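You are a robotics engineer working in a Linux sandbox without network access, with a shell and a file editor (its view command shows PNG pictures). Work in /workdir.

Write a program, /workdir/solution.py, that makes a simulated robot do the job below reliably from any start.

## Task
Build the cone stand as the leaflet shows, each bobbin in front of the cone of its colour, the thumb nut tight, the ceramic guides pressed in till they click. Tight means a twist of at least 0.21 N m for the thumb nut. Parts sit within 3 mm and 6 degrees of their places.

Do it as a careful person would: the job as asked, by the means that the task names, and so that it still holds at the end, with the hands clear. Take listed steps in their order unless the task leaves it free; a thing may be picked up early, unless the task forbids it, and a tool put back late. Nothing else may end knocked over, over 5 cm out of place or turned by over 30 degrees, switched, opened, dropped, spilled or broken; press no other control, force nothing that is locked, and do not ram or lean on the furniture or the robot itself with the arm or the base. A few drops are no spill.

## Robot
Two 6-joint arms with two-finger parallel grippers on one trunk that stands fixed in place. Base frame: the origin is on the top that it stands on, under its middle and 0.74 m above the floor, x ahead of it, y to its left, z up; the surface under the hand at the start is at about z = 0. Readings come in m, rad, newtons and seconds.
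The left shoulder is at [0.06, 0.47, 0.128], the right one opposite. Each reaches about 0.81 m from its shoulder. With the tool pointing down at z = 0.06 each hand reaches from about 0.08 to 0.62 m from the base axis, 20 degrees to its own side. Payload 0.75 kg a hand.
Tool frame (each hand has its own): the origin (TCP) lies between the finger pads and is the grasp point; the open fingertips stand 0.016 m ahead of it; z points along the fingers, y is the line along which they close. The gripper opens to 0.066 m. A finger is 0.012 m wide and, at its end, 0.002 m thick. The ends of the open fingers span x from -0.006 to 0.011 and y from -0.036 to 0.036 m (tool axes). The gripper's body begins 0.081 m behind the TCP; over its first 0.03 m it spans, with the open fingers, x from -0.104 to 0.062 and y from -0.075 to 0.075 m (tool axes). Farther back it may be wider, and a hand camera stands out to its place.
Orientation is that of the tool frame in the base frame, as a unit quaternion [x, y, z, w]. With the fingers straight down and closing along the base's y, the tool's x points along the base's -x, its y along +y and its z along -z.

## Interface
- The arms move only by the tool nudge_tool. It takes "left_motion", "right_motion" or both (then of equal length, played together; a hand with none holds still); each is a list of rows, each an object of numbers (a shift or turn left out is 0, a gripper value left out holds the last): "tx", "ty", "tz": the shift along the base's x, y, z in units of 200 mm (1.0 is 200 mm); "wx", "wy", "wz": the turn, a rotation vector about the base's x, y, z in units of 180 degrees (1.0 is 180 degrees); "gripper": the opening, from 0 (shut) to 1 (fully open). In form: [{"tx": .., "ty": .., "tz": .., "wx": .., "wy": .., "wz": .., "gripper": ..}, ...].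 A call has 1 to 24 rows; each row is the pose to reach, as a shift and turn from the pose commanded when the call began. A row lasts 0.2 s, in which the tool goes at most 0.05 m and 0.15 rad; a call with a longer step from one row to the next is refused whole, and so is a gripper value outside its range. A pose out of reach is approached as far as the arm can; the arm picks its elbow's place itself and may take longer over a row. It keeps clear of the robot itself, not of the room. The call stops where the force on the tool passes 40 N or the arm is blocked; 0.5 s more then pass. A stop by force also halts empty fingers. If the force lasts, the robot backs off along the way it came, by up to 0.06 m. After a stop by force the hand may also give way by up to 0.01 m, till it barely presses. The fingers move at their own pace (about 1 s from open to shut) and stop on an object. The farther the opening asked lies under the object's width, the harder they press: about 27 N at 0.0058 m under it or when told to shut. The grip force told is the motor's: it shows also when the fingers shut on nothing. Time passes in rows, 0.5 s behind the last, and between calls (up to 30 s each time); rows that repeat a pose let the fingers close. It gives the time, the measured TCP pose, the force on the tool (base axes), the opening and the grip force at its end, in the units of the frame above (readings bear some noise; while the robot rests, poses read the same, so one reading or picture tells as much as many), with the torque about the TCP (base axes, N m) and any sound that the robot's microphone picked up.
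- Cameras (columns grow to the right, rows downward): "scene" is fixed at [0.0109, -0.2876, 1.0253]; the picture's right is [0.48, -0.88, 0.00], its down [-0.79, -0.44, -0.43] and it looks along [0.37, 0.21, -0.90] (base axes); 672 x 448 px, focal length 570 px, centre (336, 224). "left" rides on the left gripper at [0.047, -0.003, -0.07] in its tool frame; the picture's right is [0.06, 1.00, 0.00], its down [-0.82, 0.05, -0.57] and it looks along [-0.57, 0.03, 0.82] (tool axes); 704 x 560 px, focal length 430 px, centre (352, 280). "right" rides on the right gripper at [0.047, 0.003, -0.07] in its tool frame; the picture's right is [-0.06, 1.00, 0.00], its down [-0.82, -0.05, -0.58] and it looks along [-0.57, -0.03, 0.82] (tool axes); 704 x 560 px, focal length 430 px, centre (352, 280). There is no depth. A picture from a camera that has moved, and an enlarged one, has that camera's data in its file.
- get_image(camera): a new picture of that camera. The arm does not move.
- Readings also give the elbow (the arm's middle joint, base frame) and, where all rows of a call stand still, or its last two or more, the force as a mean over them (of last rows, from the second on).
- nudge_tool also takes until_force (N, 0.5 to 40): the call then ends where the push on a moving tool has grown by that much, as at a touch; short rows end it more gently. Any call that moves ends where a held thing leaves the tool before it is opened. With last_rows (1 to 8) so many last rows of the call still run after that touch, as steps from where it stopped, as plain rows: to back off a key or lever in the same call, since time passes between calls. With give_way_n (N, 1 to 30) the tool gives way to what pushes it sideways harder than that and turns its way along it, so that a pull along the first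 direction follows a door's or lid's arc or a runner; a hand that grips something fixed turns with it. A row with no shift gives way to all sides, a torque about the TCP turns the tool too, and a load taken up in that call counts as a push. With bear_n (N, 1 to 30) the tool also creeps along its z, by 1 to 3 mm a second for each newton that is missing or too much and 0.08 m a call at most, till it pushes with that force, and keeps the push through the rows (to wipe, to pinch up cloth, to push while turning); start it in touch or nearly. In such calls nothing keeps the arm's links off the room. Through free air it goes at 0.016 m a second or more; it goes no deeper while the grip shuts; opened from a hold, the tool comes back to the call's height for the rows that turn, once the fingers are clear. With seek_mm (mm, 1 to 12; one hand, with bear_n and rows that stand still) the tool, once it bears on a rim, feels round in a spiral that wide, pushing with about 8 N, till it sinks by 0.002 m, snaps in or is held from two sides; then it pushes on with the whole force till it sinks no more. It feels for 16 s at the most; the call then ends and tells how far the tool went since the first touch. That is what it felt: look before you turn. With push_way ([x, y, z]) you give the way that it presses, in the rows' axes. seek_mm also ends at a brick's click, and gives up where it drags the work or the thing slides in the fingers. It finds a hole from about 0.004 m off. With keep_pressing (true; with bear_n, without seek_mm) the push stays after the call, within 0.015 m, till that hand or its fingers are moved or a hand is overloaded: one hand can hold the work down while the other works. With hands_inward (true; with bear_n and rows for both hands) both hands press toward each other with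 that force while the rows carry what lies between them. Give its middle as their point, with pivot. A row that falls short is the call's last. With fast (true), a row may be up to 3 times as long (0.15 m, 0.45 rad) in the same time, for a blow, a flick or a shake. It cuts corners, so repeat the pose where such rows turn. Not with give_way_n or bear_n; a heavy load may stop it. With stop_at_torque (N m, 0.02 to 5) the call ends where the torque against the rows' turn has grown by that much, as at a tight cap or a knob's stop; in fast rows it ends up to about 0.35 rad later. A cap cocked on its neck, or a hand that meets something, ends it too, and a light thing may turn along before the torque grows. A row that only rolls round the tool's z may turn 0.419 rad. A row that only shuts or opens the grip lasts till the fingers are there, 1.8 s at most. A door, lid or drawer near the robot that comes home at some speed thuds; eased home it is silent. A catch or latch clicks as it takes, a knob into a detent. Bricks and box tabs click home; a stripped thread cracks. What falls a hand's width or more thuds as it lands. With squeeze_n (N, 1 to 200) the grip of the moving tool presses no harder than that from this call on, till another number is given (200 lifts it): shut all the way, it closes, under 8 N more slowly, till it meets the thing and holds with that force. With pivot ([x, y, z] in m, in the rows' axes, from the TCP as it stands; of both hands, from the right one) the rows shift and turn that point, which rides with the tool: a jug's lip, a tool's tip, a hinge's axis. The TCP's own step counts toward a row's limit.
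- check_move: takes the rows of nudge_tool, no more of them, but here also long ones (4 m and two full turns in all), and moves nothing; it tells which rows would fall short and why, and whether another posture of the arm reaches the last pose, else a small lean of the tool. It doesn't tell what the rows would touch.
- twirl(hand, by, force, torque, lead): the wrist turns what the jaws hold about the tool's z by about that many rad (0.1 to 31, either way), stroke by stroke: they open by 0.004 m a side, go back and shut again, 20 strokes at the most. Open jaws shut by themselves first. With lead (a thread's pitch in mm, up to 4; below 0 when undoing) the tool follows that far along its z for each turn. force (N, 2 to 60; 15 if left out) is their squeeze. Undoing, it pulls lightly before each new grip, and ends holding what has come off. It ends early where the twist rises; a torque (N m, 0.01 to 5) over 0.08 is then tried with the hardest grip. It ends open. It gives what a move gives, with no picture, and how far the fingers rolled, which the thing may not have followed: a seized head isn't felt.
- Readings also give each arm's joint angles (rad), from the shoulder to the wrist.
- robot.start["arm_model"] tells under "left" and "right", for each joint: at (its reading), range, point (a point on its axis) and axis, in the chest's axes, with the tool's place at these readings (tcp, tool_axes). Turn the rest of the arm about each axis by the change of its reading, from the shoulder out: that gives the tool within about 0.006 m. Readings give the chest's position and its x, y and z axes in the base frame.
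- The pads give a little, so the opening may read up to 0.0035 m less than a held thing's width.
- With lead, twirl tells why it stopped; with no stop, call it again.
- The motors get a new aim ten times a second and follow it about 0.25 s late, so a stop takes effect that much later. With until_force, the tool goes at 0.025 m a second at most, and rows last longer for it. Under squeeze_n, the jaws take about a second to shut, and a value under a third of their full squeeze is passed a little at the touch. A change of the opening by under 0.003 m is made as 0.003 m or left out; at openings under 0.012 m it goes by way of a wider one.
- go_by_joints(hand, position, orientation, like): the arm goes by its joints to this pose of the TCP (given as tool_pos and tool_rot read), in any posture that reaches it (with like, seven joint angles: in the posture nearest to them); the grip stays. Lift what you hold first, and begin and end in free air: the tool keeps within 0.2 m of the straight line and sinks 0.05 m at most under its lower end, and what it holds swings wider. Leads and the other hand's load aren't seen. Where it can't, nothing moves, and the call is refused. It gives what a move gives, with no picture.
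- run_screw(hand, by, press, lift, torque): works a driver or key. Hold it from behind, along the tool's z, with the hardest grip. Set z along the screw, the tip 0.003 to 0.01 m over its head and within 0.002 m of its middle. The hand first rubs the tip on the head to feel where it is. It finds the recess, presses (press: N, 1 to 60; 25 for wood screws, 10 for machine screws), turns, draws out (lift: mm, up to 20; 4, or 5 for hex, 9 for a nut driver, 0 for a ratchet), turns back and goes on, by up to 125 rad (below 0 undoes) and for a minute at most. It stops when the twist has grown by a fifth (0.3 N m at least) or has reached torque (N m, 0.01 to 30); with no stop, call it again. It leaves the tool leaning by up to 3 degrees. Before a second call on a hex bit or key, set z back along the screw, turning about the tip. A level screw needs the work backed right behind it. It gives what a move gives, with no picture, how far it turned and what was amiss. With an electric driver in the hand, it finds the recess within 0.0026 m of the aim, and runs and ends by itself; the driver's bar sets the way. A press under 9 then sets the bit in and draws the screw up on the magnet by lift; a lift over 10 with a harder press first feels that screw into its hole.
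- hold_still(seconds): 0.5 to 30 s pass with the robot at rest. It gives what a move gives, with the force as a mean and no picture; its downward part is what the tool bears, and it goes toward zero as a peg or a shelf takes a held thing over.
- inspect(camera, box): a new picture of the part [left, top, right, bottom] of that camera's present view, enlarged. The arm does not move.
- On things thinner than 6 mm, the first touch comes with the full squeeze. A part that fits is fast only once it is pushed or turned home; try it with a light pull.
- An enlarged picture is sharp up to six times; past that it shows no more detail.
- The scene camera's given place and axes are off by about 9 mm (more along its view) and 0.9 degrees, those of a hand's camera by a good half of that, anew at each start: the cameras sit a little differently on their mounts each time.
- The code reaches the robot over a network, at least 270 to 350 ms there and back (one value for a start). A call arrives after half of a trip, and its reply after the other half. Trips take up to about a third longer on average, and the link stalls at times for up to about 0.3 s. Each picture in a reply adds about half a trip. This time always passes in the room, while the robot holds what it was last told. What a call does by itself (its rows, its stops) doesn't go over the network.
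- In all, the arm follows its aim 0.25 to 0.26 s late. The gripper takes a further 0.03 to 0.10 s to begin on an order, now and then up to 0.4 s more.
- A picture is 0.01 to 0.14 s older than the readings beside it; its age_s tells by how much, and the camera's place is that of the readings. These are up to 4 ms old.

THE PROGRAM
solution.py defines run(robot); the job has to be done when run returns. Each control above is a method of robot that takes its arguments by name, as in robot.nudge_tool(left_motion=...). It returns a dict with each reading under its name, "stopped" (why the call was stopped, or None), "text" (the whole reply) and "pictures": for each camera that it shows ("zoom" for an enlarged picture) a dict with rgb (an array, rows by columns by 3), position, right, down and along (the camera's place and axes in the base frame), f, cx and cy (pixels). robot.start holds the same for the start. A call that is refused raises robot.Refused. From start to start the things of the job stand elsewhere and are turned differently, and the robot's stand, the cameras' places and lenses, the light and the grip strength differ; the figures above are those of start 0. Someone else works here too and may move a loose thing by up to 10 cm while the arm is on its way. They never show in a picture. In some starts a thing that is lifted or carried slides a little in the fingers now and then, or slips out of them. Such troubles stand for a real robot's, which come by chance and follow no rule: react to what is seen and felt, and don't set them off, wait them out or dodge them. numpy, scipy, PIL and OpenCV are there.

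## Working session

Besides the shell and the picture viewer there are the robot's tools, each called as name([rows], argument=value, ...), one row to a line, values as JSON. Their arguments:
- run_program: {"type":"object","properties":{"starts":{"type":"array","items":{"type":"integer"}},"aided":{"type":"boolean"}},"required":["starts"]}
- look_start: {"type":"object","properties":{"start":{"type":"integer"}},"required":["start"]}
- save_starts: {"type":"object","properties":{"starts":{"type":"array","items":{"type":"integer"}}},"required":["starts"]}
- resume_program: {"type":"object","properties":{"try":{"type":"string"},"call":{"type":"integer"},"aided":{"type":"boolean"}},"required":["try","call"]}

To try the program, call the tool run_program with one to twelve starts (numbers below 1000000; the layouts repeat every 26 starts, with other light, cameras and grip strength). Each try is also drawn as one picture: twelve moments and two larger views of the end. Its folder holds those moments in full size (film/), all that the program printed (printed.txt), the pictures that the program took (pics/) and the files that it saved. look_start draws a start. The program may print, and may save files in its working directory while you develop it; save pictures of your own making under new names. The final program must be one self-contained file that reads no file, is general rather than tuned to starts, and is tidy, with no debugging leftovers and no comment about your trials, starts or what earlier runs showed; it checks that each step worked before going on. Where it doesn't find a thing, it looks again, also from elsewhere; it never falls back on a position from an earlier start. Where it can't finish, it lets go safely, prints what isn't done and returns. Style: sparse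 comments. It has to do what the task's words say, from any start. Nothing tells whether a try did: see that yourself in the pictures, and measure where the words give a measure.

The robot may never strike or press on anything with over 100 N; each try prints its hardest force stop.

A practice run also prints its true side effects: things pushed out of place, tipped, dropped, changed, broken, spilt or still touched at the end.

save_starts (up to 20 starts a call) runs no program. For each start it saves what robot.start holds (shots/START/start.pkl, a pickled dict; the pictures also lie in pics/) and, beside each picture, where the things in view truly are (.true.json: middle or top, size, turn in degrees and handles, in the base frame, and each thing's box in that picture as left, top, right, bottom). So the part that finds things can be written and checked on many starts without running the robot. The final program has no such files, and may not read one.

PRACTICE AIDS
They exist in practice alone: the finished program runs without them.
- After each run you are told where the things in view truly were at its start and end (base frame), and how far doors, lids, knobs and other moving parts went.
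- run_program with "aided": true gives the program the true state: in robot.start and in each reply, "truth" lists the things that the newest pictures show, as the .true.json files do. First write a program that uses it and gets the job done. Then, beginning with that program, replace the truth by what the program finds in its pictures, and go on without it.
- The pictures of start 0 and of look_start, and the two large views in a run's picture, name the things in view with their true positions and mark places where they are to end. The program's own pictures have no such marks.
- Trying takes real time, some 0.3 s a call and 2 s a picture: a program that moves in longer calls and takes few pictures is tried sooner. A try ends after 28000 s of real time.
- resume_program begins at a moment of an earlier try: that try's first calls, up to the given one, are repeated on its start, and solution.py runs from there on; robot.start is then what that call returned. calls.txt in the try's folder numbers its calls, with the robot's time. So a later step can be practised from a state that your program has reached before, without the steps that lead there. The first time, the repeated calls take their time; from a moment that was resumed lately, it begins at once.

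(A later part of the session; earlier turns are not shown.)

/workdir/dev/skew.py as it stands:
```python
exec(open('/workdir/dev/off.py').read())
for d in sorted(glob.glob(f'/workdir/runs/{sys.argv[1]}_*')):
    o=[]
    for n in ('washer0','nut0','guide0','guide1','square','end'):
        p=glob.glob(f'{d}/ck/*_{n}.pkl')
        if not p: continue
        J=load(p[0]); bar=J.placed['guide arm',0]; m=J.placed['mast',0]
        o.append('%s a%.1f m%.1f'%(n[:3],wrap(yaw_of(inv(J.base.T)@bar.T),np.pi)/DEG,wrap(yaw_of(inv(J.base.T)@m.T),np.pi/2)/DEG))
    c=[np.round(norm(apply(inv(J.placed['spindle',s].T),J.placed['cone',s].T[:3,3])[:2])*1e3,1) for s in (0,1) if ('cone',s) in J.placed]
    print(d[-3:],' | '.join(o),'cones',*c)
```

```bash
cd /workdir && cat src/b_parts.py src/f_eyes.py; cat dev/hook.py
```

```text
# ---------------------------------------------------------------- the kit, in mm

TRAY_TOP, PLATE_TOP = 9, 14.1
BOSSES, PINS, SOCKET = ((-68, 10), (68, 10)), ((-26, -45), (26, -45)), (0, 10)


def block(x, y, half, top):
    return Box((x - half, y - half, TRAY_TOP), (x + half, y + half, top), 0.7, (1, 0.7, 0.7))


def peg(x, y, radius, top):
    return Lathe([(0, TRAY_TOP, 0), (radius, TRAY_TOP, 0), (radius, top, 0), (0, top, 0)], (x, y, 0))


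def base_shape():
    z, y, wall, hole = PLATE_TOP, SOCKET[1], 14.3, 7.3
    boss = [(5.25, z, 0), (15, z, 0.5), (13, 31.5, 0.7), (12.5, 32, 0), (5.85, 32, 0), (5.25, 31.4, 1)]
    pin = [(0, z, 0), (2.6, z, 0.3), (2.6, 29, 0), (1.7, 30, 0.5), (0, 30, 0)]
    return Shape(Box((-120, -65, 1), (120, 65, z), 4.6, (1, 0, 0.3)),
                 *[Lathe(boss, (*at, 0)) for at in BOSSES], *[Lathe(pin, (*at, 0)) for at in PINS],
                 Box((-wall, y - wall, z), (-hole, y + wall, 42), 0.8), Box((hole, y - wall, z), (wall, y + wall, 42), 0.8),
                 Box((-hole, y - wall, z), (hole, y - hole, 42), 0.8), Box((-hole, y + hole, z), (hole, y + wall, 42), 0.8),
                 marks=[Box((-118.6, -63.6, 0), (118.6, 63.6, 1), 0, (0, 0, 0.5))])


def turned(*profile):
    return Shape(Lathe(profile))


def circle(radius, x, y, z):
    return Lathe([(radius, z, 1), (radius, z, 0)], (x, y, 0))


SHAPES = {
    'base': base_shape(),
    'left tray': Shape(Box((-120, -125, 0), (120, 125, TRAY_TOP), 1), block(0, -90, 13.6, 31), block(80, -90, 13.6, 31),
                       *[peg(x, y, 4, 14) for x, y in ((0, -5), (0, 85), (-78, 48), (-78, 105), (85, -5), (85, 85))],
                       peg(-82, -96, 12, 17), peg(-82, -18, 12, 17)),
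    'right tray': Shape(Box((-125, -120, 0), (115, 120, TRAY_TOP), 1), block(75, -70, 16.6, 39),
                        block(0, 25, 9, 18), block(0, 80, 9, 18),
                        *[Box((-100, y - 5, TRAY_TOP), (-50, y + 5, 17), 0.7) for y in (-35, 35)],
                        peg(0, -30, 2, 14), peg(0, -85, 2, 14), peg(70, 75, 3, 14), peg(70, 5, 7.5, 17)),
    'spindle': turned((0, 0, 0), (4, 0, 0.5), (5, 1, 0.5), (5, 104, 0.7), (4, 105, 1), (0, 105, 0)),
    'dish': turned((5.55, 0, 0.5), (27, 0, 0.5), (29, 2, 1), (29, 11, 1), (26.2, 11, 0.5), (26.2, 4.1, 0.3), (5.55, 4.1, 0.5)),
    'felt': turned((6.4, 0, 0), (23.3, 0, 0), (24, 0.7, 1), (24, 5.3, 1), (23.3, 6, 0.2), (6.4, 6, 0.2), (5.7, 5.3, 1), (5.7, 0.7, 0)),
    'holder': turned((6.2, 0, 0.3), (13.6, 0, 0), (14, 0.4, 1), (9.55, 35.3, 1), (8.8, 36, 0.3), (6.25, 36, 0.2), (5.5, 35.25, 1),
                     (5.5, 0.7, 0.7)),
    'cone': turned((14, 0, 0), (23, 0, 0), (25.2, 1.6, 0.5), (18.4, 69.8, 0.4), (16, 73, 0.3), (10.05, 73, 1), (9.05, 82, 1),
                   (6.3, 82, 1)),
    'bobbin': turned((3.05, 0, 0), (13, 0, 0.6), (13, 1.1, 0.4), (12.2, 1.1, 0.6), (12.2, 9.85, 0), (13, 9.85, 0.7), (13, 11, 0.7),
                     (11.7, 11, 1), (6, 11, 1), (3.05, 11, 0.7)),
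    'mast': Shape(Box((-7, -7, 0), (7, 7, 200), 0.3, (1, 1, 1)), Box((-5, -5, 200), (5, 5, 207.4), 0.1, (1, 1, 0.5)),
                  Lathe([(0, 207.4, 0), (3.9, 207.4, 0), (3.9, 223.2, 0.3), (2.95, 224.2, 1), (0, 224.2, 0)])),
    'guide arm': Shape(Box((-82, -12, 0), (82, 12, 9), 0.4, (1, 1, 1)),
                       marks=[circle(5.35, -68, 0, 9), circle(5.35, 68, 0, 9), Box((-5.7, -5.7, 9), (5.7, 5.7, 9), 0, (1, 1, 1))]),
    'washer': turned((5, 0, 0), (11.6, 0, 0), (12, 0.4, 1), (12, 3.6, 1), (11.6, 4, 0.5), (4.95, 4, 0.5), (4.5, 3.55, 1), (4.5, 0.4, 0)),
    'nut': turned((4.3, 0, 0), (10, 0, 0.5), (10, 6.4, 0), (15.9, 7, 1), (15.9, 17.6, 1), (15.3, 18.2, 0.3), (5, 18.2, 0.3), (4.3, 17.5, 1)),
    'guide': turned((2, 0, 0.5), (3.9, 0, 0.5), (4.65, 0.7, 1), (4.65, 7, 0.3), (8, 7, 1), (8, 15, 1), (7, 16, 0.4), (4, 16, 0.5),
                    (1.95, 13.1, 0.5)),
}

# Where each part belongs on its tray: kind, x, y, height of its foot, turn in degrees.
TRAYS = {
    'left tray': [('spindle', 0, -90, 9, 0), ('spindle', 80, -90, 9, 0), ('dish', 0, -5, 9, 0), ('dish', 0, 85, 9, 0),
                  ('felt', -82, -96, 17, 0), ('felt', -82, -18, 17, 0), ('holder', -78, 48, 9, 0),
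                  ('holder', -78, 105, 9, 0), ('cone', 85, -5, 9, 0), ('cone', 85, 85, 9, 0)],
    'right tray': [('bobbin', 0, -30, 9, 0), ('bobbin', 0, -85, 9, 0), ('mast', 75, -70, 9, 0), ('guide arm', -75, 0, 17, 90),
                   ('washer', 70, 5, 17, 0), ('nut', 70, 75, 9, 0), ('guide', 0, 25, 11, 0), ('guide', 0, 80, 11, 0)],
}

# Log colours beside the trays' wood: brightness, red less green, blue less green.
WOOD = np.array([5.1, 0.13, -0.31])
THREAD = {'brown': (-1.09, 0.35, -0.33), 'blue': (-1.12, -0.33, 0.61)}
COLOURS = {
    'base': {'olive': (-0.25, -0.02, -0.1)}, 'left tray': {'wood': (0, 0, 0)}, 'right tray': {'wood': (0, 0, 0)},
    'spindle': {'steel': (-0.45, -0.02, 0.08)}, 'mast': {'steel': (-0.55, -0.08, 0.14)},
    'dish': {'black': (-1.13, -0.09, 0.24)}, 'felt': {'red': (-0.8, 1.04, 0.12)}, 'holder': {'white': (-0.25, -0.04, 0.08)},
    'cone': THREAD, 'bobbin': {'brown': (-0.66, 0.16, -0.07), 'blue': (-0.62, -0.28, 0.47)},
    'guide arm': {'steel': (-0.04, -0.1, 0.22)}, 'washer': {'brass': (-0.77, 0.16, -0.56)},
    'nut': {'black': (-1.18, -0.08, 0.19)}, 'guide': {'white': (0.04, -0.06, 0.17)},
}

# The tilts, in degrees, at which a loose thing can rest.
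TILTS = {'holder': (0, 97.1), 'guide': (0, 62, 90, 180), 'cone': (0, 95.5), 'spindle': (0, 90), 'mast': (0, 90),
         'dish': (0, 90, 180), 'nut': (0, 50, 90, 180), 'bobbin': (0, 90)}
# Too slender to stand free: how deep each stands in its block.
SLENDER = {'spindle': 22, 'mast': 30}
# How far either way to try the heading of a large thing.
HEADINGS = {'base': 90, 'left tray': 30, 'right tray': 30}


# How a part is held: height of the fingertips on it, its width there, and the turn after which it repeats (0: round).
HOLDS = {'bobbin': (5, 26, 0), 'spindle': (62, 10, 0), 'dish': (6.5, 58, 0), 'felt': (3, 48, 0), 'holder': (22, 22.5, 0),
         'cone': (55, 39.8, 0), 'mast': (155, 14, 90), 'guide arm': (4, 24, 180), 'washer': (2, 24, 0), 'nut': (9, 32, 0),
         'guide': (11, 15.8, 0)}
UPTURNED = {'guide': 9, 'nut': 13, 'dish': 4.5}
SQUEEZE = {'felt': 5}
PITCH = 1.25 * MM


def resting(shape, heading, tilt, x, y, level):
    """The pose at which a shape rests on a level with its middle over x, y."""
    R = rot(EZ * heading) @ rot(EY * tilt)
    middle = R @ shape.centre
    return pose((x - middle[0], y - middle[1], level - (shape.skin @ R[2]).min()), R)


# One finger in tool axes, y counted outwards from its tip's inner face.
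FINGER_BACK = ((-21, 5.4, -39.4), (-1.4, 0, 16.7), (9.3, 0, 16.7))
FINGER_FRONT = ((9.9, 0.6, 13.7), (19.4, 22.8, -35))
FINGER_OUTLINE = ((-26, 6.7, -53.4), (-1.4, 0, 16.7), (9.3, 0, 16.7), (9.9, 0.6, 13.7), (19.4, 22.8, -35), (19.4, 90, -35), (-26, 160, -53.4))
TIP = np.array([4, 0, 15]) * MM


def finger_points(points, opening, side):
    return (np.array(points, float) + EY * opening / 2 / MM) * (1, side, 1)


def finger_shape(opening):
    return Shape(marks=[Wire(*finger_points(line, opening, side)) for line in (FINGER_BACK, FINGER_FRONT) for side in (-1, 1)])


BODY_POINTS = np.vstack([Box(low, high).skin(13 * MM) for low, high in (
    ((-38, -75, -111), (38, 75, -81)), ((-108, -28, -165), (-38, 28, -83)),
    ((30, -14, -100), (64, 14, -62)), ((-40, -45, -215), (40, 45, -111)))])
FINGER_POINTS = np.array([(x, y, 16.7 - s) for s in (0, 3, 6, 10, 15, 21, 28, 36, 45, 55, 65, 75, 85)
                          for x in spaced(-1.4 - 0.35 * s, 9.3 + 0.2 * s, 4 + s / 8)
                          for y in spaced(0.096 * s, 2 + 0.42 * s, 4 + s / 8)])


def hand_points(opening):
    """Points on the gripper in tool axes, and the room that each should be given."""
    P = np.vstack([BODY_POINTS] + [finger_points(FINGER_POINTS, opening, side) * MM for side in (-1, 1)])
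    return P, np.clip(0.07 * (10 * MM - P[:, 2]), 0, 7 * MM)
# ---------------------------------------------------------------- looking

class Eyes:
    """Keeps the belief in step with what the hand cameras show."""

    def __init__(self, robot):
        self.robot, self.belief = robot, Belief()
        self.left, self.right = self.arms = [Arm(robot, self.belief, name) for name in ('left', 'right')]
        self.things, self.back = [], 0.495
        self.wood = {arm.camera: WOOD for arm in self.arms}
        self.base = self.add('base')
        self.trays = {arm: self.add(arm.name + ' tray') for arm in self.arms}

    def add(self, kind):
        self.things.append(Thing(self.belief, kind))
        return self.things[-1]

    def known(self):
        return [t for t in self.things if t.known]

    def picture(self, arm, box=None):
        if box is None:
            return self.robot.get_image(camera=arm.name)['pictures'][arm.name]
        return self.robot.inspect(camera=arm.name, box=[int(v) for v in box])['pictures']['zoom']

    def look(self, arm, box=None):
        return arm.hide_fingers(arm.view(self.picture(arm, box)))

    def arm_of(self, view):
        return next(arm for arm in self.arms if arm.camera is view.camera)

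    def zoom(self, view, point, size):
        """An enlarged picture of what lies round a point of this view."""
        view.T = view.camera.T
        half = np.clip(size * view.f / norm(point - view.T[:3, 3]) / view.h, 0.09, 0.5) * np.array([view.w, view.h])
        middle = np.clip(view.project(point), half, (view.w, view.h) - half)
        return self.look(self.arm_of(view), np.r_[middle - half, middle + half])

    def compare(self, view, things, absent=()):
        """A fit of these things to the view; other known things only hide them."""
        L, G = self.belief.factor(np.vstack([f.motion(f.T[:3, 3]) for f in [view.camera, *things]]))
        bodies = [Body(t.shape, t.T, L[6 * i + 6:6 * i + 12]) for i, t in enumerate(things)]
        bodies += [Body(t.shape, t.T, traced=False) for t in self.known() if t not in things and t not in absent]
        view.T = view.camera.T
        fit = Fit(view, bodies, L[:6])
        fit.gain = G
        return fit

    def accept(self, fit):
        self.belief.update(fit.gain, fit.z, fit.cov)
        fit.view.T = fit.view.camera.T

    def find_fingers(self, arm, picture):
        fit = self.compare(arm.view(picture), [arm.fingers]).solve(14, 0.85)
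        if fit.score > 0.75:
            self.accept(fit)
        return fit.score > 0.75

    def colour_of(self, fit, thing, body):
        """The likeliest of the thing's colours and how well it is met."""
        tones = surface_tones(fit.view, fit.bodies, body) - self.wood[fit.view.camera]
        if len(tones) < 5:
            return thing.colour, None
        colours = COLOURS[thing.kind]
        name = min(colours, key=lambda name: norm((tones.mean(0) - colours[name])[1:]))
        return name, float(np.quantile(likeness(tones, thing.kind, name), 0.7))

    def in_view(self, view, thing):
        P = apply(thing.T, thing.shape.skin[::3])
        return (view.clear(view.project(P)) & ((P - view.T[:3, 3]) @ view.T[:3, 2] > 0.02)).mean()

    def vagueness(self, view, thing):
        """By how much the thing may stand elsewhere, as the camera sees it."""
        H = (thing.motion(thing.middle) - view.camera.motion(thing.middle))[:3]
        return float(np.sqrt(np.trace(H @ self.belief.P @ H.T)))

    def sift(self, view, things, tries):
        """Fits the things, leaving out those that don't show. Returns the fit, those in it and the rest."""
        least = {t: 0.55 if t.large and self.vagueness(view, t) > 4 * MM else 0.4 for t in things}
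        missing = []
        while things:
            fit = self.compare(view, things, missing).solve(tries, 0.65)
            poor = [t for t, b in zip(things, fit.bodies) if not self.convincing(fit, t, b, least[t]) and b.seen > 8]
            if not poor:
                return fit, things, missing
            missing += poor
            things = [t for t in things if t not in poor]
        return None, [], missing

    def track(self, view):
        """Fits known things to the view. Returns those that it shows and those that are not where they were."""
        view.T = view.camera.T
        shares = {t: self.in_view(view, t) for t in self.known()}
        slivers = [t for t in shares if t.large and shares[t] < 0.15 and self.vagueness(view, t) > 3 * MM]
        things = [t for t in shares if shares[t] > 0.02 and not any(t.rides_on(s) for s in slivers)]
        anchors = [t for t in things if t.large and shares[t] > 0.25]
        result = self.sift(view, things, 3)
        supports = np.array([t.support for t in anchors])
        if (supports < 0.55).any():
            before = self.belief.P.copy()
            self.doubt_all(view, anchors)
            wide = self.sift(view, things, 5)
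            gains = np.array([t.support for t in anchors]) - supports
            if gains.sum() > 0.15 and (supports + gains)[gains.argmax()] > 0.62:
                result = wide
            else:
                self.belief.P = before
        fit, things, missing = result
        if fit:
            self.accept(fit)
            self.note_wood(fit, things)
        view.T = view.camera.T
        shown = [t for i, t in enumerate(things) if fit.bodies[i].seen > 8]
        for thing in missing:
            thing.sought |= thing.large and thing.support < 0.3 and shares[thing] > 0.2
        return shown, missing

    def doubt_all(self, view, anchors):
        """Allows for an earlier misfit of the arm or of the large things."""
        arm = self.arm_of(view)
        arm.loosen(0.15 * arm.prior)
        for thing in anchors:
            thing.loosen(doubt((6, 6, 0.5), (0.1, 0.1, 2)))

    def recheck(self, view, thing, slack):
        """Lets a thing move within the slack where it then fits the view clearly better."""
        near = self.compare(view, [thing]).solve()
        before = self.belief.P.copy()
        thing.loosen(slack)
        far = self.compare(view, [thing]).solve(1 if near.score > 0.75 else 5, 0.7)
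        if far.score > max(near.score + 0.07, 0.5):
            self.accept(far)
        else:
            self.belief.P = before

    def convincing(self, fit, thing, body, least):
        colour, met = self.colour_of(fit, thing, body)
        grain = 3 * max(fit.view.floor - 0.015, 0)
        thing.support = body.support + grain + (0 if met is None else 0.3 * min(met - 0.5, 0))
        if thing.support > least + 0.1 and thing.colour is None:
            thing.colour = colour
        return thing.support > least and (thing.colour in (None, colour) or thing.fitted or thing.parent is self.arm_of(fit.view).hand)

    def note_wood(self, fit, things):
        for thing, body in zip(things, fit.bodies):
            if thing in self.trays.values():
                tones = surface_tones(fit.view, fit.bodies, body, 14)
                if len(tones) > 30:
                    self.wood[fit.view.camera] = np.median(tones, 0)
"""development only: logging, overlays and checkpoints"""
import os,pickle,time,sys,builtins,traceback
_LOG=open('log.txt','w')
def say(*a):
    builtins.print(*[np.round(x,2) if isinstance(x,(np.ndarray,float)) else x for x in a],file=_LOG,flush=True)
_N=[0]
def print(*a):
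    builtins.print(f'[{_N[0]}]',*a,flush=True); say('!!',*a)
class Rec:
    def __init__(s,robot): s.r=robot; s.start=robot.start; s.Refused=robot.Refused; s.n=0
    def __getattr__(s,name):
        f=getattr(s.r,name)
        def call(**k):
            r=f(**k); s.n+=1; _N[0]=s.n
            if r.get('truth'): s.truth=r['truth']
            if r['stopped'] or r.get('heard'):
                msg=f">> {name} {str(r['stopped'])[:75]} {r.get('heard')}"
                if 'torque grew' in msg or r.get('heard')=='snap': say(s.n,msg)
                else: print(msg)
            return r
        return call
    def __getstate__(s): return {'n':s.n}
    def __setstate__(s,d): s.__dict__.update(d)
def _overlay(view,fit,text):
    im=(255*(view.rgb[:,:,::-1]/255.)**.8).astype(np.uint8)
    if fit is not None and hasattr(fit,'uv'):
        for p,mm in zip(fit.uv,fit.match): cv2.circle(im,(int(p[0]*16),int(p[1]*16)),14,(0,255,0) if mm>.5 else (255,0,255),-1,cv2.LINE_AA,4)
    im=np.ascontiguousarray(im[::-1,::-1]); cv2.putText(im,text,(4,18),0,.55,(0,255,255),1,cv2.LINE_AA); return im
np.set_printoptions(linewidth=200,suppress=True)
os.makedirs('ov',exist_ok=True); os.makedirs('ck',exist_ok=True)
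def wrap_method(cls,name):
    def deco(f):
        old=getattr(cls,name); setattr(cls,name,lambda self,*a,**k:f(old,self,*a,**k))
    return deco
@wrap_method(Eyes,'__init__')
def _(old,self,robot): old(self,Rec(robot)); self.last_fit=(0,0)
@wrap_method(Eyes,'picture')
def _(old,self,arm,box=None):
    p=old(self,arm,box); self.pic=self.robot.n
    cv2.imwrite(f'ov/{self.pic:04d}.jpg',np.ascontiguousarray(p['rgb'][::-1,::-1,::-1]))
    return p
@wrap_method(Eyes,'accept')
def _(old,self,fit):
    old(self,fit); cv2.imwrite(f'ov/{self.pic:04d}.jpg',_overlay(fit.view,fit,f'{self.pic} {fit.score:.2f} z{norm(fit.z):.1f}'))
    self.last_fit=(fit.score,norm(fit.z))
@wrap_method(Eyes,'track')
def _(old,self,view,*a,**k):
    t=time.process_time(); shown,missing=old(self,view,*a,**k)
    say(f'  [{self.pic}] track %.2f z%.1f {time.process_time()-t:.1f}s'%self.last_fit,' '.join(f'{x.kind[:4]}{x.support*100:.0f}' for x in shown),*[f'MISS {x.kind} {x.support:.2f}' for x in missing])
    return shown,missing
@wrap_method(Eyes,'doubt_all')
def _(old,self,view,anchors):
    say(f'  [{self.pic}] wide try',[(a.kind,round(a.support,2)) for a in anchors]); old(self,view,anchors)
@wrap_method(Eyes,'recheck')
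def _(old,self,view,thing,slack):
    T=thing.local.copy(); old(self,view,thing,slack); d=gap(thing.local,T)
    if norm(d)>1e-9: say(f'  [{self.pic}] recheck moved',thing.kind,d[:3]*1e3,d[3:]/DEG,'score %.2f'%self.last_fit[0])
@wrap_method(Hunter,'trials')
def _(old,self,view,thing,guesses,slacks):
    t=time.process_time(); r=old(self,view,thing,guesses,slacks)
    say(f'   [{self.pic}] trials {thing.kind} n{len(guesses)} {time.process_time()-t:.1f}s',[(round(x[0],2),round(angle_between(x[3].bodies[0].T[:3,2],EZ)/DEG)) for x in r[:4]]); return r
@wrap_method(Hunter,'try_part')
def _(old,self,view,thing,point):
    t=time.process_time(); r=old(self,view,thing,point)
    say(f'   [{self.pic}] try_part {thing.kind} at',np.round(point*1e3),f'{time.process_time()-t:.1f}s'); return r
@wrap_method(Hunter,'hunt')
def _(old,self,view,thing,centre,radius,*a,**k):
    if not thing.large: _register(); pickle.dump((self,self.things.index(thing),centre,radius,view.T,self.arm_of(view).name,view.rgb,view.f,view.c),open(f'ck/{self.robot.n:04d}_hunt{self.things.index(thing)}.pk','wb'))
    ok=old(self,view,thing,centre,radius,*a,**k)
    if ok: say(f'  [{self.pic}] FOUND {thing.kind}',np.round(thing.middle*1e3),'tilt',round(angle_between(thing.axis,EZ)/DEG),thing.colour)
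    else: say(f'  [{self.pic}] not found {thing.kind}')
    return ok
def _register():
    import types
    m=types.ModuleType('sol'); m.__dict__.update(globals()); sys.modules['sol']=m
    for v in list(globals().values()):
        if isinstance(v,type) and v.__module__==_register.__module__: v.__module__='sol'
    return m
def checkpoint(job,name):
    _register()
    pickle.dump(job,open(f'ck/{job.robot.n:04d}_{name}.pkl','wb')); say(f'== checkpoint {name} call {job.robot.n} cpu {time.process_time():.0f} {time.strftime("%H:%M:%S")}')
def restore(robot,path):
    _register(); job=pickle.load(open(path,'rb')); n=job.robot.n
    job.robot=Rec(robot); job.robot.n=_N[0]=n
    for a in job.arms: a.robot=job.robot
    for t in job.things: t.shape=SHAPES[t.kind]
    return job
@wrap_method(Planner,'choose')
def _(old,self,part,seat,f):
    t=time.process_time(); r=old(self,part,seat,f); h=r[1][0]
    say(f'plan {part.kind} {r[0].name} {type(r[2]).__name__} tilt {np.arctan2(-h[2,0],-h[2,2])/DEG:.0f} take {heading_of(part.T@h)/DEG:.0f} at',np.round(part.middle*1e3),f'{time.process_time()-t:.1f}s')
    return r
@wrap_method(Arm,'go')
def _(old,self,goal,*a,**k):
    s=old(self,goal,*a,**k); d=gap(self.tool,goal)
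    say(f'      {self.robot.n} go miss {np.round(d[:3]*1e3,1)} {np.round(d[3:]/DEG,1)} F {np.round(self.force)} {np.round(self.opening*1e3,1)}'); return s
@wrap_method(Arm,'grip')
def _(old,self,*a,**k):
    old(self,*a,**k); say(f'  {self.robot.n} grip {self.opening*1e3:.1f}')
@wrap_method(Seat,'offset')
def _(old,self,part):
    o=old(self,part); say(f'    off {np.round(o*1e3,1)} tilt {angle_between(part.axis,self.at()[:3,2])/DEG:.1f}'); return o
@wrap_method(Job,'turn_nut')
def _(old,self,arm,*a,**k):
    s=old(self,arm,*a,**k); say(f'    turn q5 {arm.q[5]:.2f} twist {arm.twist:.2f}'); return s
@wrap_method(Job,'screw_down')
def _(old,self,*a,**k):
    s=old(self,*a,**k); print(f'twist {s:.2f}'); return s
@wrap_method(Job,'step')
def _(old,self,kind,side):
    checkpoint(self,f'{kind}{side}'.replace(' ','')); old(self,kind,side)
@wrap_method(Job,'place_base')
def _(old,self):
    checkpoint(self,'base'); old(self); say('base',self.base.T[:3,3]*1e3,yaw_of(self.base.T)/DEG,self.base_cost(self.base.T))
@wrap_method(Job,'square_up')
def _(old,self):
    checkpoint(self,'square'); old(self)
@wrap_method(Job,'view_of')
def _(old,self,*a,**k):
    v=old(self,*a,**k)
    if not getattr(self,'todo',1): print('skew %.1f'%(wrap(yaw_of(inv(self.base.T)@self.placed['guide arm',0].T),np.pi)/DEG))
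    return v
@wrap_method(Job,'audit')
def _(old,self):
    old(self); checkpoint(self,'end')
    for (kind,side),p in self.placed.items():
        d=inv(self.base.T)@p.T; say('final',kind,side,np.round(d[:3,3]*1e3,1),'tilt %.1f yaw %.1f'%(angle_between(d[:3,2],EZ)/DEG,yaw_of(d)/DEG))
@wrap_method(Handler,'glance')
def _(old,self,arm,thing,*a):
    try: old(self,arm,thing,*a)
    except Trouble:
        _register(); pickle.dump(self,open(f'ck/{self.robot.n:04d}_failed.pkl','wb')); raise
def resume(robot,path):
    job=restore(robot,path)
    try:
        if path.endswith('base.pkl'): job.place_base()
        job.build()
    except (Trouble,Lost) as trouble: print(f'Stopped: {trouble}')
    job.withdraw(); print('undone',job.faults,job.todo)
```

```bash
cd /workdir && export OMP_NUM_THREADS=1 && cat dev/dips.py && python3 dev/dips.py 035 && python3 dev/dips.py 032 && python3 dev/skew.py 035; ls runs | tail -30 | tr '\n' ' '; df -h /workdir | tail -1
```

```text
import sys,re,glob,collections
rows=collections.defaultdict(list)
for d in sorted(glob.glob(f'/workdir/runs/{sys.argv[1]}_start*')):
    L=open(d+'/log.txt').read().split('== checkpoint ')[1:]
    calls=[int(b.split()[2]) for b in L]
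    for i,b in enumerate(L):
        name=b.split()[0].rstrip('01')
        if i+1<len(L): n=calls[i+1]-calls[i]
        else: n=int(re.findall(r'(\d+) (?:go|grip)',b)[-1])-calls[i] if re.findall(r'(\d+) (?:go|grip)',b) else 0
        t=re.findall(r'plan .*? tilt (-?\d+)',b)
        rows[name].append(f"{n}({','.join(t).replace('-0','0')})")
print(' '.join(d.split('start')[1] for d in sorted(glob.glob(f'/workdir/runs/{sys.argv[1]}_start*'))))
for k,v in rows.items(): print(k,' '.join(v))
208 211 212 213 216 218 219 221 222 227 228 232
base 19() 21() 23() 19() 21() 17() 22() 21() 22() 44() 19()
bobbin 33(0,-15) 23(0) 23(0) 22(0) 25(8) 24(0) 27(8) 27(0) 28(15) 25(0) 22(8) 29(0) 24(15) 23(0) 27(8) 23(0) 32(8) 24(0) 29(0) 24(0) 25(0) 36(8)
spindle 26(15) 27(23) 26(8) 34(23) 37(15,15) 37(23) 85(0) 40(30) 28(8) 26(23) 27(15) 32(23) 37(15) 24(15) 36(15) 25(15) 25(0) 27(30) 31(8) 24(30) 23(23) 34(15)
dish 22(15) 25(30) 23(8) 21(30) 22(23) 30(23) 22(8) 27(30) 23(0) 24(30) 22(15) 23(23) 25(23) 21(23) 23(23) 25(15) 21(0) 26(30) 22(8) 21(30) 22(30) 21(23)
felt 22(15) 23(23) 22(8) 21(23) 24(15) 34(23) 26(0) 21(30) 26(0) 22(30) 21(15) 21(23) 21(23) 21(15) 55(23,15) 29(15) 22(0) 25(30) 23(8) 22(30) 21(30) 21(23)
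holder 21(15) 24(23) 21(15) 22(30) 24(23) 24(30) 34(0,0) 27(60) 21(0) 26(30) 21(23) 24(60) 24(23) 24(23) 28(30) 26(15) 21(0) 27(60) 23(15) 29(30) 25(60) 27(23)
cone 32(23) 26(30) 28(15) 29(30) 67(23,30) 32(30) 28(8) 29(38) 32(0) 34(30) 24(23) 29(30) 27(30) 24(23) 32(30) 28(23) 22(8) 28(38) 27(15) 23(38) 25(30) 27(23)
mast 28(0) 24(0) 24(0) 39(0) 52(0) 76(0) 55(0) 31(0) 50(0) 36(0) 24(0)
guidearm 22(8) 24(0) 24(0) 24(8) 98(0) 21(8) 36(0) 26(0) 21(8) 92(0) 34(0)
washer 21(8) 21(0) 21(0) 25(8) 22(0) 21(0) 21(8) 23(0) 26(0) 24(0) 22(8)
nut 107(0) 89(0) 104(0) 101(0) 128(0) 94(0) 97(0) 101(0) 114(0) 108(0) 96(0)
guide 34(0) 52(8) 30(15) 28(0) 28(0) 44(8) 31(15) 29(0) 38(15) 29(0) 28(0) 33(8) 32(8) 29(0) 32(8) 34(8) 30(15) 36(0) 33(15) 33(23) 87(90,60) 30(0)
square 8() 4() 6() 6() 16() 8() 4() 37() 37() 6() 6()
end 0() 0() 0() 0() 0() 0() 0() 0() 0() 0() 0()
157 158 162 163 165 168 172 173 177 178 179 181
base 18() 20() 17() 21() 21() 20() 20() 16() 20() 18() 35() 23()
bobbin 41(15) 23(0) 25(8) 21(0) 27(8) 22(0) 28(8) 22(0) 25(8) 24(0) 40(15) 38(0) 24(8) 21(0) 26(0) 23(8) 22(8) 27(8) 32(15) 25(0) 23(0) 21(0) 25(0) 25(8)
spindle 25(23) 23(15) 25(15) 24(15) 25(15) 35(15) 65(23,30) 170(-38,53,60,60,53,-68,23,23,38) 26(0) 25(23) 40(23,30) 21(23) 24(15) 23(15) 28(0) 27(30) 23(30) 22(0) 27(15) 24(15) 27(15) 45(23) 26(23) 22(15)
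dish 25(23) 23(15) 21(23) 21(23) 25(23) 21(23) 24(30) 23(8) 22(8) 23(23) 26(30) 21(15) 21(23) 22(23) 24(0) 22(30) 24(30) 25(0) 23(23) 26(23) 23(15) 22(30) 22(30) 23(15)
felt 24(23) 22(15) 25(23) 69(23,15) 24(23) 22(23) 31(30) 24(0) 23(8) 21(23) 21(30) 21(15) 22(15) 21(23) 23(0) 24(30) 22(30) 22(0) 22(23) 24(23) 21(15) 21(23) 26(23) 21(15)
holder 25(23) 24(15) 25(23) 25(60) 21(23) 24(60) 26(60) 24(0) 21(8) 26(23) 25(30) 21(23) 21(23) 23(23) 22(0) 23(30) 21(30) 23(0) 27(23) 47(105,60) 27(15) 27(23) 22(30) 23(15)
cone 50(30,53) 155(15,23,23,38,38) 27(30) 24(30) 26(23) 37(23) 35(38,30) 26(23) 25(15) 30(30) 36(30) 28(23) 27(23) 25(23) 31(8) 30(30) 29(30) 23(8) 25(23) 29(23) 34(15) 32(30) 22(30) 31(23)
mast 26(0) 26(0) 32(0) 61(0) 41(0) 42(0) 37(0) 31(0) 28(0) 33(0) 40(0) 26(0)
guidearm 22(8) 24(0) 26(8) 23(0) 26(8) 23(0) 23(8) 25(8) 27(8) 26(8) 23(0) 25(8)
washer 21(8) 24(0) 21(0) 24(0) 26(8) 21(0) 22(8) 23(8) 23(8) 21(8) 22(8) 21(0)
nut 94(0) 103(0) 107(0) 121(0) 102(0) 98(0) 117(0) 110(0) 93(0) 91(0) 96(0) 143(0)
guide 39(8) 51(0) 81(23) 34(8) 82(60,90,60) 39(8) 56(90,60) 51(15) 36(23) 32(0) 36(0) 35(0) 52(-45,15) 30(0) 85(15) 31(30) 30(0) 50(15) 32(8) 89(90,60) 35(0) 73(53) 55(90,60) 31(0)
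square 23() 16() 17() 23() 14() 13() 4() 48() 41() 45() 15() 42()
end 0() 0() 0() 0() 0() 0() 0() 0() 0() 0() 0() 0()
208 was a2.6 m-0.0 | nut a2.4 m0.1 | gui a0.0 m-2.2 | gui a0.1 m-3.5 | squ a0.1 m-3.9 | end a0.2 m-1.1 cones 1.1 0.8
211 was a2.5 m-0.3 | nut a2.8 m-0.4 | gui a0.4 m-1.8 | gui a0.6 m-1.5 | squ a0.1 m-1.4 | end a0.5 m-0.9 cones 0.4 0.8
212 was a1.6 m-0.8 | nut a2.0 m-0.6 | gui a1.8 m-2.1 | gui a1.2 m-1.2 | squ a1.1 m-1.5 | end a1.3 m-1.5 cones 1.2 0.6
213  cones 1.2 0.6
216 was a2.6 m-0.0 | nut a2.6 m0.5 | gui a-1.8 m-2.1 | gui a-0.7 m-1.7 | squ a-1.1 m-0.2 | end a-1.0 m0.2 cones 0.8 1.2
218 was a2.7 m-0.2 | nut a3.3 m0.8 | gui a-2.9 m-0.2 | gui a-3.9 m-0.6 | squ a-1.6 m0.3 | end a-0.5 m1.1 cones 0.4 0.7
219 was a2.4 m0.0 | nut a2.3 m0.2 | gui a-1.0 m-2.7 | gui a-1.3 m-2.3 | squ a-0.8 m-2.2 | end a-0.8 m0.0 cones 0.8 1.2
221 was a2.4 m-0.4 | nut a2.5 m-0.5 | gui a-0.7 m-3.7 | gui a-0.5 m-3.4 | squ a-0.7 m-0.4 | end a-0.8 m-0.6 cones 1.4 1.4
222 was a2.4 m-0.2 | nut a2.7 m-0.3 | gui a-3.4 m-3.8 | gui a-2.9 m-0.0 | squ a-3.0 m-0.0 | end a-1.5 m1.7 cones 1.2 1.2
227 was a2.1 m-0.2 | nut a2.4 m0.0 | gui a-5.2 m-3.4 | gui a-4.9 m-3.0 | squ a-4.7 m-0.3 | end a-3.5 m0.9 cones 0.2 0.6
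228 was a2.8 m-0.9 | nut a2.7 m-0.5 | gui a1.0 m-1.3 | gui a1.3 m-1.1 | squ a0.8 m-1.7 | end a1.2 m-1.0 cones 0.4 0.8
232 was a2.5 m-0.2 | nut a2.6 m-0.0 | gui a-0.1 m-2.5 | gui a0.6 m-0.4 | squ a0.8 m-0.4 | end a0.7 m-0.2 cones 0.7 1.3
028_start139 029_start139 030_start139 031_start139 032_start157 032_start158 032_start162 032_start163 032_start165 032_start168 032_start172 032_start173 032_start177 032_start178 032_start179 032_start181 033_start173 034_start173 035_start208 035_start211 035_start212 035_start213 035_start216 035_start218 035_start219 035_start221 035_start222 035_start227 035_start228 035_start232 /dev/vda        252G   11G   72G  13% /
```

```bash
cd /workdir && awk '/checkpoint mast0/,/checkpoint guidearm0/' runs/035_start219/log.txt | cut -c1-150 | head -230
```

```text
== checkpoint mast0 call 337 cpu 126 00:05:54
  [340] track 0.79 z4.0 0.5s righ95 mast75 wash66 nut73
    off [ 184.2 -427.4   -4.9] tilt 0.1
plan mast right Seat tilt -0 take 8 at [ 431. -494.  122.] 0.0s
  [342] track 0.82 z1.3 0.2s righ94 mast73 wash70 nut76
      343 go miss [ 1.8 -0.1 -2.7] [0.1 0.3 0.1] F [ 3.  0. -1.] 28.1
      344 go miss [-0.4 -0.2  0.3] [ 0.1 -0.  -0. ] F [ 5. -0.  2.] 28.1
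  [345] recheck moved mast [-2.36  0.19  0.78] [-0.06  0.49  0.27] score 0.76
  [345] track 0.83 z1.0 0.2s righ97 mast79 wash68 nut72
      346 go miss [-0.8 -0.1  0.8] [0.1 0.2 0. ] F [1. 0. 2.] 28.1
      347 go miss [-0.1  0.  -0.2] [-0.1  0.  -0. ] F [ 0. -1.  0.] 28.1
  348 grip 13.3
  [352] track 0.80 z4.0 0.8s base88 left95 mast59 spin72 spin59 dish98 dish94 felt68 cone93 cone94
      353 go miss [ 0.3 -1.3 -0.9] [-0.3  0.  -0. ] F [-1. -4. -4.] 13.3
  [354] recheck moved mast [-1.34 -0.45  3.45] [ 0.14 -0.41  1.36] score 0.80
  [354] track 0.86 z1.6 0.5s base89 left95 mast87 spin75 spin50 dish97 dish94 felt74 cone93 cone93
      355 go miss [-0.1 -1.   2.5] [ 0.1 -0.2 -0.1] F [-3. -7. -6.] 13.3
    off [ 0.5 -0.6 36.4] tilt 0.2
    off [ 2.   3.4 28.4] tilt 1.1
    off [ 2.   3.4 28.4] tilt 1.1
      357 go miss [ 0.1 -0.4  1. ] [ 0.  -0.1 -0.1] F [-3. -8. -6.] 13.3
  [358] track 0.87 z4.8 0.4s base89 left95 mast87 spin74 spin54 dish96 dish93 felt79 cone96 cone96
      359 go miss [ 0.9  0.9 -2.3] [ 0.   0.1 -0. ] F [4. 9. 2.] 13.3
    off [ 0.6  0.9 31.6] tilt 0.1
      360 go miss [ 0.2 -0.5  1.2] [ 0.1  0.  -0. ] F [4. 9. 1.] 13.3
    off [ 0.2 -0.3 33. ] tilt 0.1
    off [-0.3 -0.2 28.3] tilt 1.0
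      362 go miss [-0.2 -0.7  0.9] [-0.1  0.1 -0.2] F [-4. -8. -7.] 13.3
  [363] track 0.86 z4.0 0.5s base86 left95 mast86 spin72 spin54 dish98 dish94 felt77 cone91 cone96
      364 go miss [-0.3 -0.2  1.5] [ 0.1 -0.   0.2] F [3. 7. 1.] 13.3
    off [-0.3  0.1 35.4] tilt 0.1
    off [-0.3  0.3 28.6] tilt 1.2
    off [-0.3  0.3 28.6] tilt 1.2
      366 go miss [ 0.  -0.7  1.7] [ 0.2 -0.1 -0.1] F [-3. -6. -5.] 13.3
  [367] recheck moved mast [ 2.5   1.51 -0.09] [-0.51  0.9   0.  ] score 0.85
  [367] track 0.87 z1.1 0.5s base85 left96 mast92 spin75 spin53 dish94 dish87 felt76 cone95 cone95
      368 go miss [ 0.6  0.2 -1.1] [-0.1  0.   0.2] F [2. 6. 0.] 13.3
    off [ 0.5 -0.  32.8] tilt 0.1
    off [ 0.1  0.4 28.2] tilt 1.1
      370 go miss [-0.1 -0.6  0.3] [-0.1 -0.  -0.2] F [-3. -8. -6.] 13.3
  [371] track 0.80 z3.1 0.5s base78 left96 mast59 spin76 spin56 dish95 dish91 felt75 cone93 cone95
      372 go miss [0.6 0.2 1.5] [ 0.3 -0.2 -0. ] F [2. 4. 3.] 13.3
    off [ 1.3  1.  35.4] tilt 0.3
      373 go miss [ 0.1 -0.8 -0.8] [-0.2 -0.  -0. ] F [-0.  0.  0.] 13.3
    off [ 0.  -1.5 31.1] tilt 0.2
      374 go miss [-0.  -0.6 -0.3] [-0.1  0.  -0. ] F [-2. -6. -6.] 13.3
    off [-0.2 -1.  33.6] tilt 0.1
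      375 go miss [-0.1  0.1  0.5] [ 0. -0. -0.] F [ 1.  3. -0.] 13.3
    off [-0.   0.2 32.4] tilt 0.0
    off [-0.5 -0.  27.8] tilt 0.8
      377 go miss [-0.4 -0.1  0.7] [-0.1  0.1  0. ] F [-3. -7. -6.] 13.3
  [378] recheck moved mast [ 6.9   0.55 -0.68] [-0.16  2.59 -0.06] score 0.81
  [378] track 0.86 z0.8 0.5s base87 left96 mast87 spin75 spin40 dish96 dish89 felt76 cone94 cone96
      379 go miss [0.1 0.7 0.5] [ 0.2  0.  -0.1] F [2. 6. 0.] 13.3
    off [ 0.   1.4 34.4] tilt 0.2
      380 go miss [ 0.1 -0.2  0.4] [-0.  -0.1  0.3] F [2. 5. 1.] 13.3
    off [ 0.3 -0.2 32.3] tilt 0.1
    off [-1.4  1.2 28.4] tilt 1.1
      382 go miss [-0.9 -0.2 -0.4] [0.1 0.2 0.1] F [-1. -3. -4.] 13.3
  [383] track 0.81 z1.7 0.7s base83 left96 mast53 spin76 dish94 dish86 felt82 cone95 cone96 MISS spindle 0.37
      384 go miss [0.6 0.7 1.4] [ 0.3 -0.2 -0.1] F [2. 4. 2.] 13.3
    off [ 1.4  1.6 35.3] tilt 0.4
      385 go miss [-0.1 -0.8 -2.4] [-0.5  0.2 -0.1] F [1. 0. 0.] 13.3
    off [-0.9 -2.2 29.5] tilt 0.5
      386 go miss [-0.8 -0.5  1.1] [ 0.1  0.  -0.1] F [-1. -3. -6.] 13.3
    off [-0.9 -0.1 34.9] tilt 0.1
      387 go miss [-0.2  0.3 -0.4] [-0.1  0.1 -0.1] F [1. 1. 1.] 13.3
    off [-0.5  0.  31.5] tilt 0.1
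    off [-1.4  0.2 28.3] tilt 1.0
      389 go miss [-0.9 -0.5  1.2] [ 0.1  0.2 -0.1] F [-2. -3. -1.] 13.3
!! the mast does not go in; trying again
  390 grip 13.3
  [393] track 0.75 z3.1 0.3s base81 left94 righ93 bobb93 mast53 nut82 dish89 felt69 cone69
      394 go miss [ 0.   0.7 -0.5] [0.1 0.2 0.1] F [ 3. 10.  2.] 13.3
  [395] track 0.83 z4.0 0.5s base90 left93 righ91 bobb91 mast83 nut71 dish93 felt58 cone67
      396 go miss [-0.2  0.9  0.2] [0.3 0.2 0. ] F [ 1.  5. -0.] 13.3
    off [-0.8  1.8 34.1] tilt 0.4
      397 go miss [-0.5  0.4  0.7] [ 0.  -0.   0.1] F [3. 8. 3.] 13.3
    off [-0.4  0.5 32.6] tilt 0.1
    off [ 0.5  1.6 27.6] tilt 0.8
    off [ 0.5  1.6 27.6] tilt 0.8
      399 go miss [-0.5 -0.8 -0.1] [-0.1  0.1 -0.1] F [-3. -7. -5.] 13.3
  [400] track 0.82 z6.1 0.4s base84 left94 righ94 bobb92 mast79 nut77 dish88 felt66 cone78
      401 go miss [-0.4 -0.5  0.3] [-0.2 -0.  -0. ] F [ 0.  1. -3.] 13.3
    off [-0.5 -1.2 34.2] tilt 0.2
      402 go miss [-0.3  0.2  1.2] [ 0.  -0.   0.1] F [2. 6. 2.] 13.3
    off [-0.2  0.2 33.1] tilt 0.0
    off [ 0.   1.1 28. ] tilt 0.8
      404 go miss [-0.3 -0.2 -1.4] [-0.3  0.1  0. ] F [-3. -7. -6.] 13.3
  [405] recheck moved mast [ 1.4  -3.19 -0.31] [ 1.08  0.51 -0.36] score 0.77
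  [405] track 0.84 z1.0 0.5s base87 left92 righ98 bobb93 mast82 nut76 dish92 felt70 cone85
      406 go miss [-0.2  0.2 -0.4] [0.1 0.1 0.1] F [ 1.  3. -2.] 13.3
    off [-0.4  0.3 33.5] tilt 0.1
    off [-0.3 -0.5 21.5] tilt 0.2
  [408] track 0.82 z3.3 0.5s base85 left92 righ90 bobb93 mast79 nut70 dish88 felt76 cone72
    off [-0.4 -0.  21.6] tilt 0.5
    off [-0.4 -0.  21.6] tilt 0.5
      409 go miss [-0.1 -0.5  1.2] [ 0.2 -0.   0.1] F [1. 2. 2.] 13.3
  [410] track 0.84 z2.0 0.4s base87 left91 righ86 bobb93 mast83 dish87 felt79 cone72
    off [-0.4  0.2  1.2] tilt 0.3
  411 grip 20.3
  [413] track 0.84 z1.1 0.4s base85 left94 righ99 bobb91 mast78 nut85 dish95 felt56 cone89
    off [-0.   0.   0.7] tilt 0.1
== checkpoint guidearm0 call 413 cpu 142 00:11:21
```

```bash
cd /workdir && export OMP_NUM_THREADS=1 && awk '/checkpoint guidearm0/,/checkpoint washer0/' runs/035_start218/log.txt | cut -c1-130 | grep -v "go miss" | head -120
```

```text
== checkpoint guidearm0 call 414 cpu 151 00:09:49
  [416] track 0.70 z4.4 0.4s righ82 guid72 wash54 nut44 guid69 guid62
    off [ 398.    31.5 -197.4] tilt 0.2
plan guide arm right Seat tilt -0 take 89 at [ 298. -439.   21.] 0.1s
  [418] track 0.68 z5.0 0.2s righ82 guid55 guid65
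  [420] track 0.68 z1.2 0.2s righ83 guid55 guid66
  423 grip 23.6
  [426] track 0.79 z2.9 0.5s base72 left86 bobb74 bobb74 guid80
  [428] track 0.77 z1.0 0.5s base75 left86 bobb75 bobb76 guid73
    off [-0.8 -0.4 29.4] tilt 0.2
    off [-0.9  0.1 28.6] tilt 0.1
    off [ 0.6 -0.1 31.5] tilt 0.2
    off [-0.   0.3 17.4] tilt 0.1
  [433] track 0.78 z0.8 0.5s base78 left85 bobb76 bobb77 guid77
    off [ 0.5  1.1 17.2] tilt 0.0
    off [ 0.5  1.1 17.2] tilt 0.0
  [435] track 0.78 z1.5 0.5s base78 left85 bobb81 bobb79 mast71 guid75
    off [0.3 1.1 6.5] tilt 1.0
  [437] track 0.77 z0.8 0.5s base79 left86 bobb78 bobb79 mast44 guid76
    off [-0.7  1.1  6.3] tilt 1.3
  [439] track 0.78 z0.7 0.5s base73 left84 bobb79 bobb82 mast58 guid80
    off [-0.4  0.9  6.2] tilt 1.8
    off [-0.4  0.9  6.2] tilt 1.8
  [441] track 0.79 z1.1 0.5s base76 left86 bobb74 bobb76 guid81
    off [-0.9  0.1 31.9] tilt 0.2
    off [ 0.3  0.5 27.4] tilt 0.2
    off [-0.3 -0.3 17.2] tilt 0.1
  [445] track 0.78 z0.7 0.4s base79 left84 bobb77 bobb78 mast80 guid75
    off [ 0.1 -0.2 17. ] tilt 0.3
    off [ 0.1 -0.2 17. ] tilt 0.3
  [447] track 0.76 z0.9 0.4s base74 left86 bobb80 bobb76 mast43 guid75
    off [ 1.2 -0.   5.9] tilt 1.0
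  [449] track 0.78 z1.4 0.3s base78 left84 bobb79 bobb78 mast67 guid77
    off [ 0.3 -0.1  6.1] tilt 1.1
  [451] track 0.78 z1.4 0.6s base77 left85 bobb78 bobb80 guid71 MISS mast 0.26
    off [-0.7  0.7  6.1] tilt 1.8
  [453] track 0.77 z1.1 0.3s base75 left85 bobb73 bobb75 guid73
    off [-0.4 -0.1 29.5] tilt 0.2
    off [ 1.  -0.1 17.2] tilt 0.1
  [456] track 0.78 z1.1 0.3s base79 left86 bobb77 bobb78 mast73 guid75
    off [ 0.1  0.9 16.8] tilt 0.4
    off [ 0.1  0.9 16.8] tilt 0.4
  [458] track 0.79 z0.7 0.6s base80 left86 bobb80 bobb79 guid75 MISS mast 0.31
    off [ 1.5 -0.1  6.3] tilt 0.9
  [460] track 0.78 z0.9 0.8s base77 left84 bobb81 bobb79 guid74 MISS mast 0.30
    off [ 1.3 -0.1  6.1] tilt 1.1
  [462] track 0.79 z1.8 0.4s base77 left85 bobb79 bobb76 mast71 guid80
    off [0.4 0.7 6.5] tilt 1.6
    off [0.4 0.7 6.5] tilt 1.6
  [464] track 0.78 z0.7 0.4s base79 left87 bobb72 bobb77 guid76
    off [ 0.1 -0.1 30.9] tilt 0.1
    off [ 1.3 -0.5 22.8] tilt 0.8
  [468] track 0.77 z0.6 0.5s base72 left85 bobb72 bobb77 guid76
    off [ 0.6  0.2 27.7] tilt 0.4
    off [ 0.2 -1.1 22.5] tilt 0.9
  [472] track 0.79 z0.8 0.4s base74 left87 bobb77 bobb77 guid78
    off [-0.6 -0.4 29.2] tilt 0.0
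    off [ 0.1 -1.1 22.8] tilt 1.0
  [476] track 0.79 z0.8 0.4s base75 left87 bobb76 bobb75 guid78
    off [-0.8  0.1 30.2] tilt 0.2
    off [ 1.3  0.1 30.4] tilt 0.4
    off [ 0.8 -0.1 31.3] tilt 0.2
    off [ 0.1 -0.  27.9] tilt 0.1
    off [ 1.2 -1.6 17.3] tilt 0.0
  [482] track 0.79 z1.0 0.5s base79 left84 bobb73 bobb79 mast72 guid77
    off [ 0.1 -0.6 17. ] tilt 0.6
    off [ 0.1 -0.6 17. ] tilt 0.6
  [484] track 0.76 z0.5 0.4s base76 left85 bobb79 bobb74 mast46 guid74
    off [ 1.8 -0.4  6.2] tilt 1.1
  [486] track 0.77 z1.0 0.3s base77 left85 bobb81 bobb78 mast46 guid76
    off [ 1.6 -0.3  6.1] tilt 1.1
  [488] track 0.77 z2.0 0.4s base77 left84 bobb79 bobb82 mast49 guid77
    off [-0.1 -0.1  5.9] tilt 1.6
!! the guide arm does not go in; trying again
  490 grip 23.6
  [494] track 0.76 z1.7 0.4s base75 left65 righ90 bobb72 bobb73 guid76
  [496] track 0.77 z1.2 0.3s base77 left65 righ91 bobb72 bobb75 guid77
    off [ 0.2  0.2 29.5] tilt 0.2
    off [ 0.4 -0.2 21.8] tilt 0.8
    off [ 0.4 -0.2 21.8] tilt 0.8
  [500] track 0.76 z0.8 0.3s base72 left65 righ90 bobb69 bobb73 guid78
    off [-0.4  0.4 28.9] tilt 0.1
    off [-0.2  1.1 17.5] tilt 0.1
  [503] track 0.78 z0.7 0.5s base82 left61 righ87 bobb71 bobb75 guid80
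    off [-0.6  1.2 17.4] tilt 0.3
    off [-0.6  1.2 17.4] tilt 0.3
  [505] track 0.78 z1.6 0.5s base84 left58 righ90 bobb72 bobb75 mast72 guid76
    off [2.3 0.9 6.3] tilt 1.6
  [507] track 0.79 z0.7 0.8s base86 left60 righ89 bobb71 bobb76 guid79 MISS mast 0.29
    off [-1.   0.4  1.6] tilt 0.6
  [509] track 0.80 z1.0 0.6s base87 righ90 bobb71 bobb79 guid77 MISS mast 0.29
    off [-1.4  0.2 -2. ] tilt 0.3
  510 grip 29.6
  [512] track 0.77 z1.8 0.4s base81 left68 righ89 bobb71 bobb73 mast63 guid79 guid58 dish72
    off [ 0.3 -0.1 -1.2] tilt 0.4
== checkpoint washer0 call 512 cpu 179 00:16:26
```

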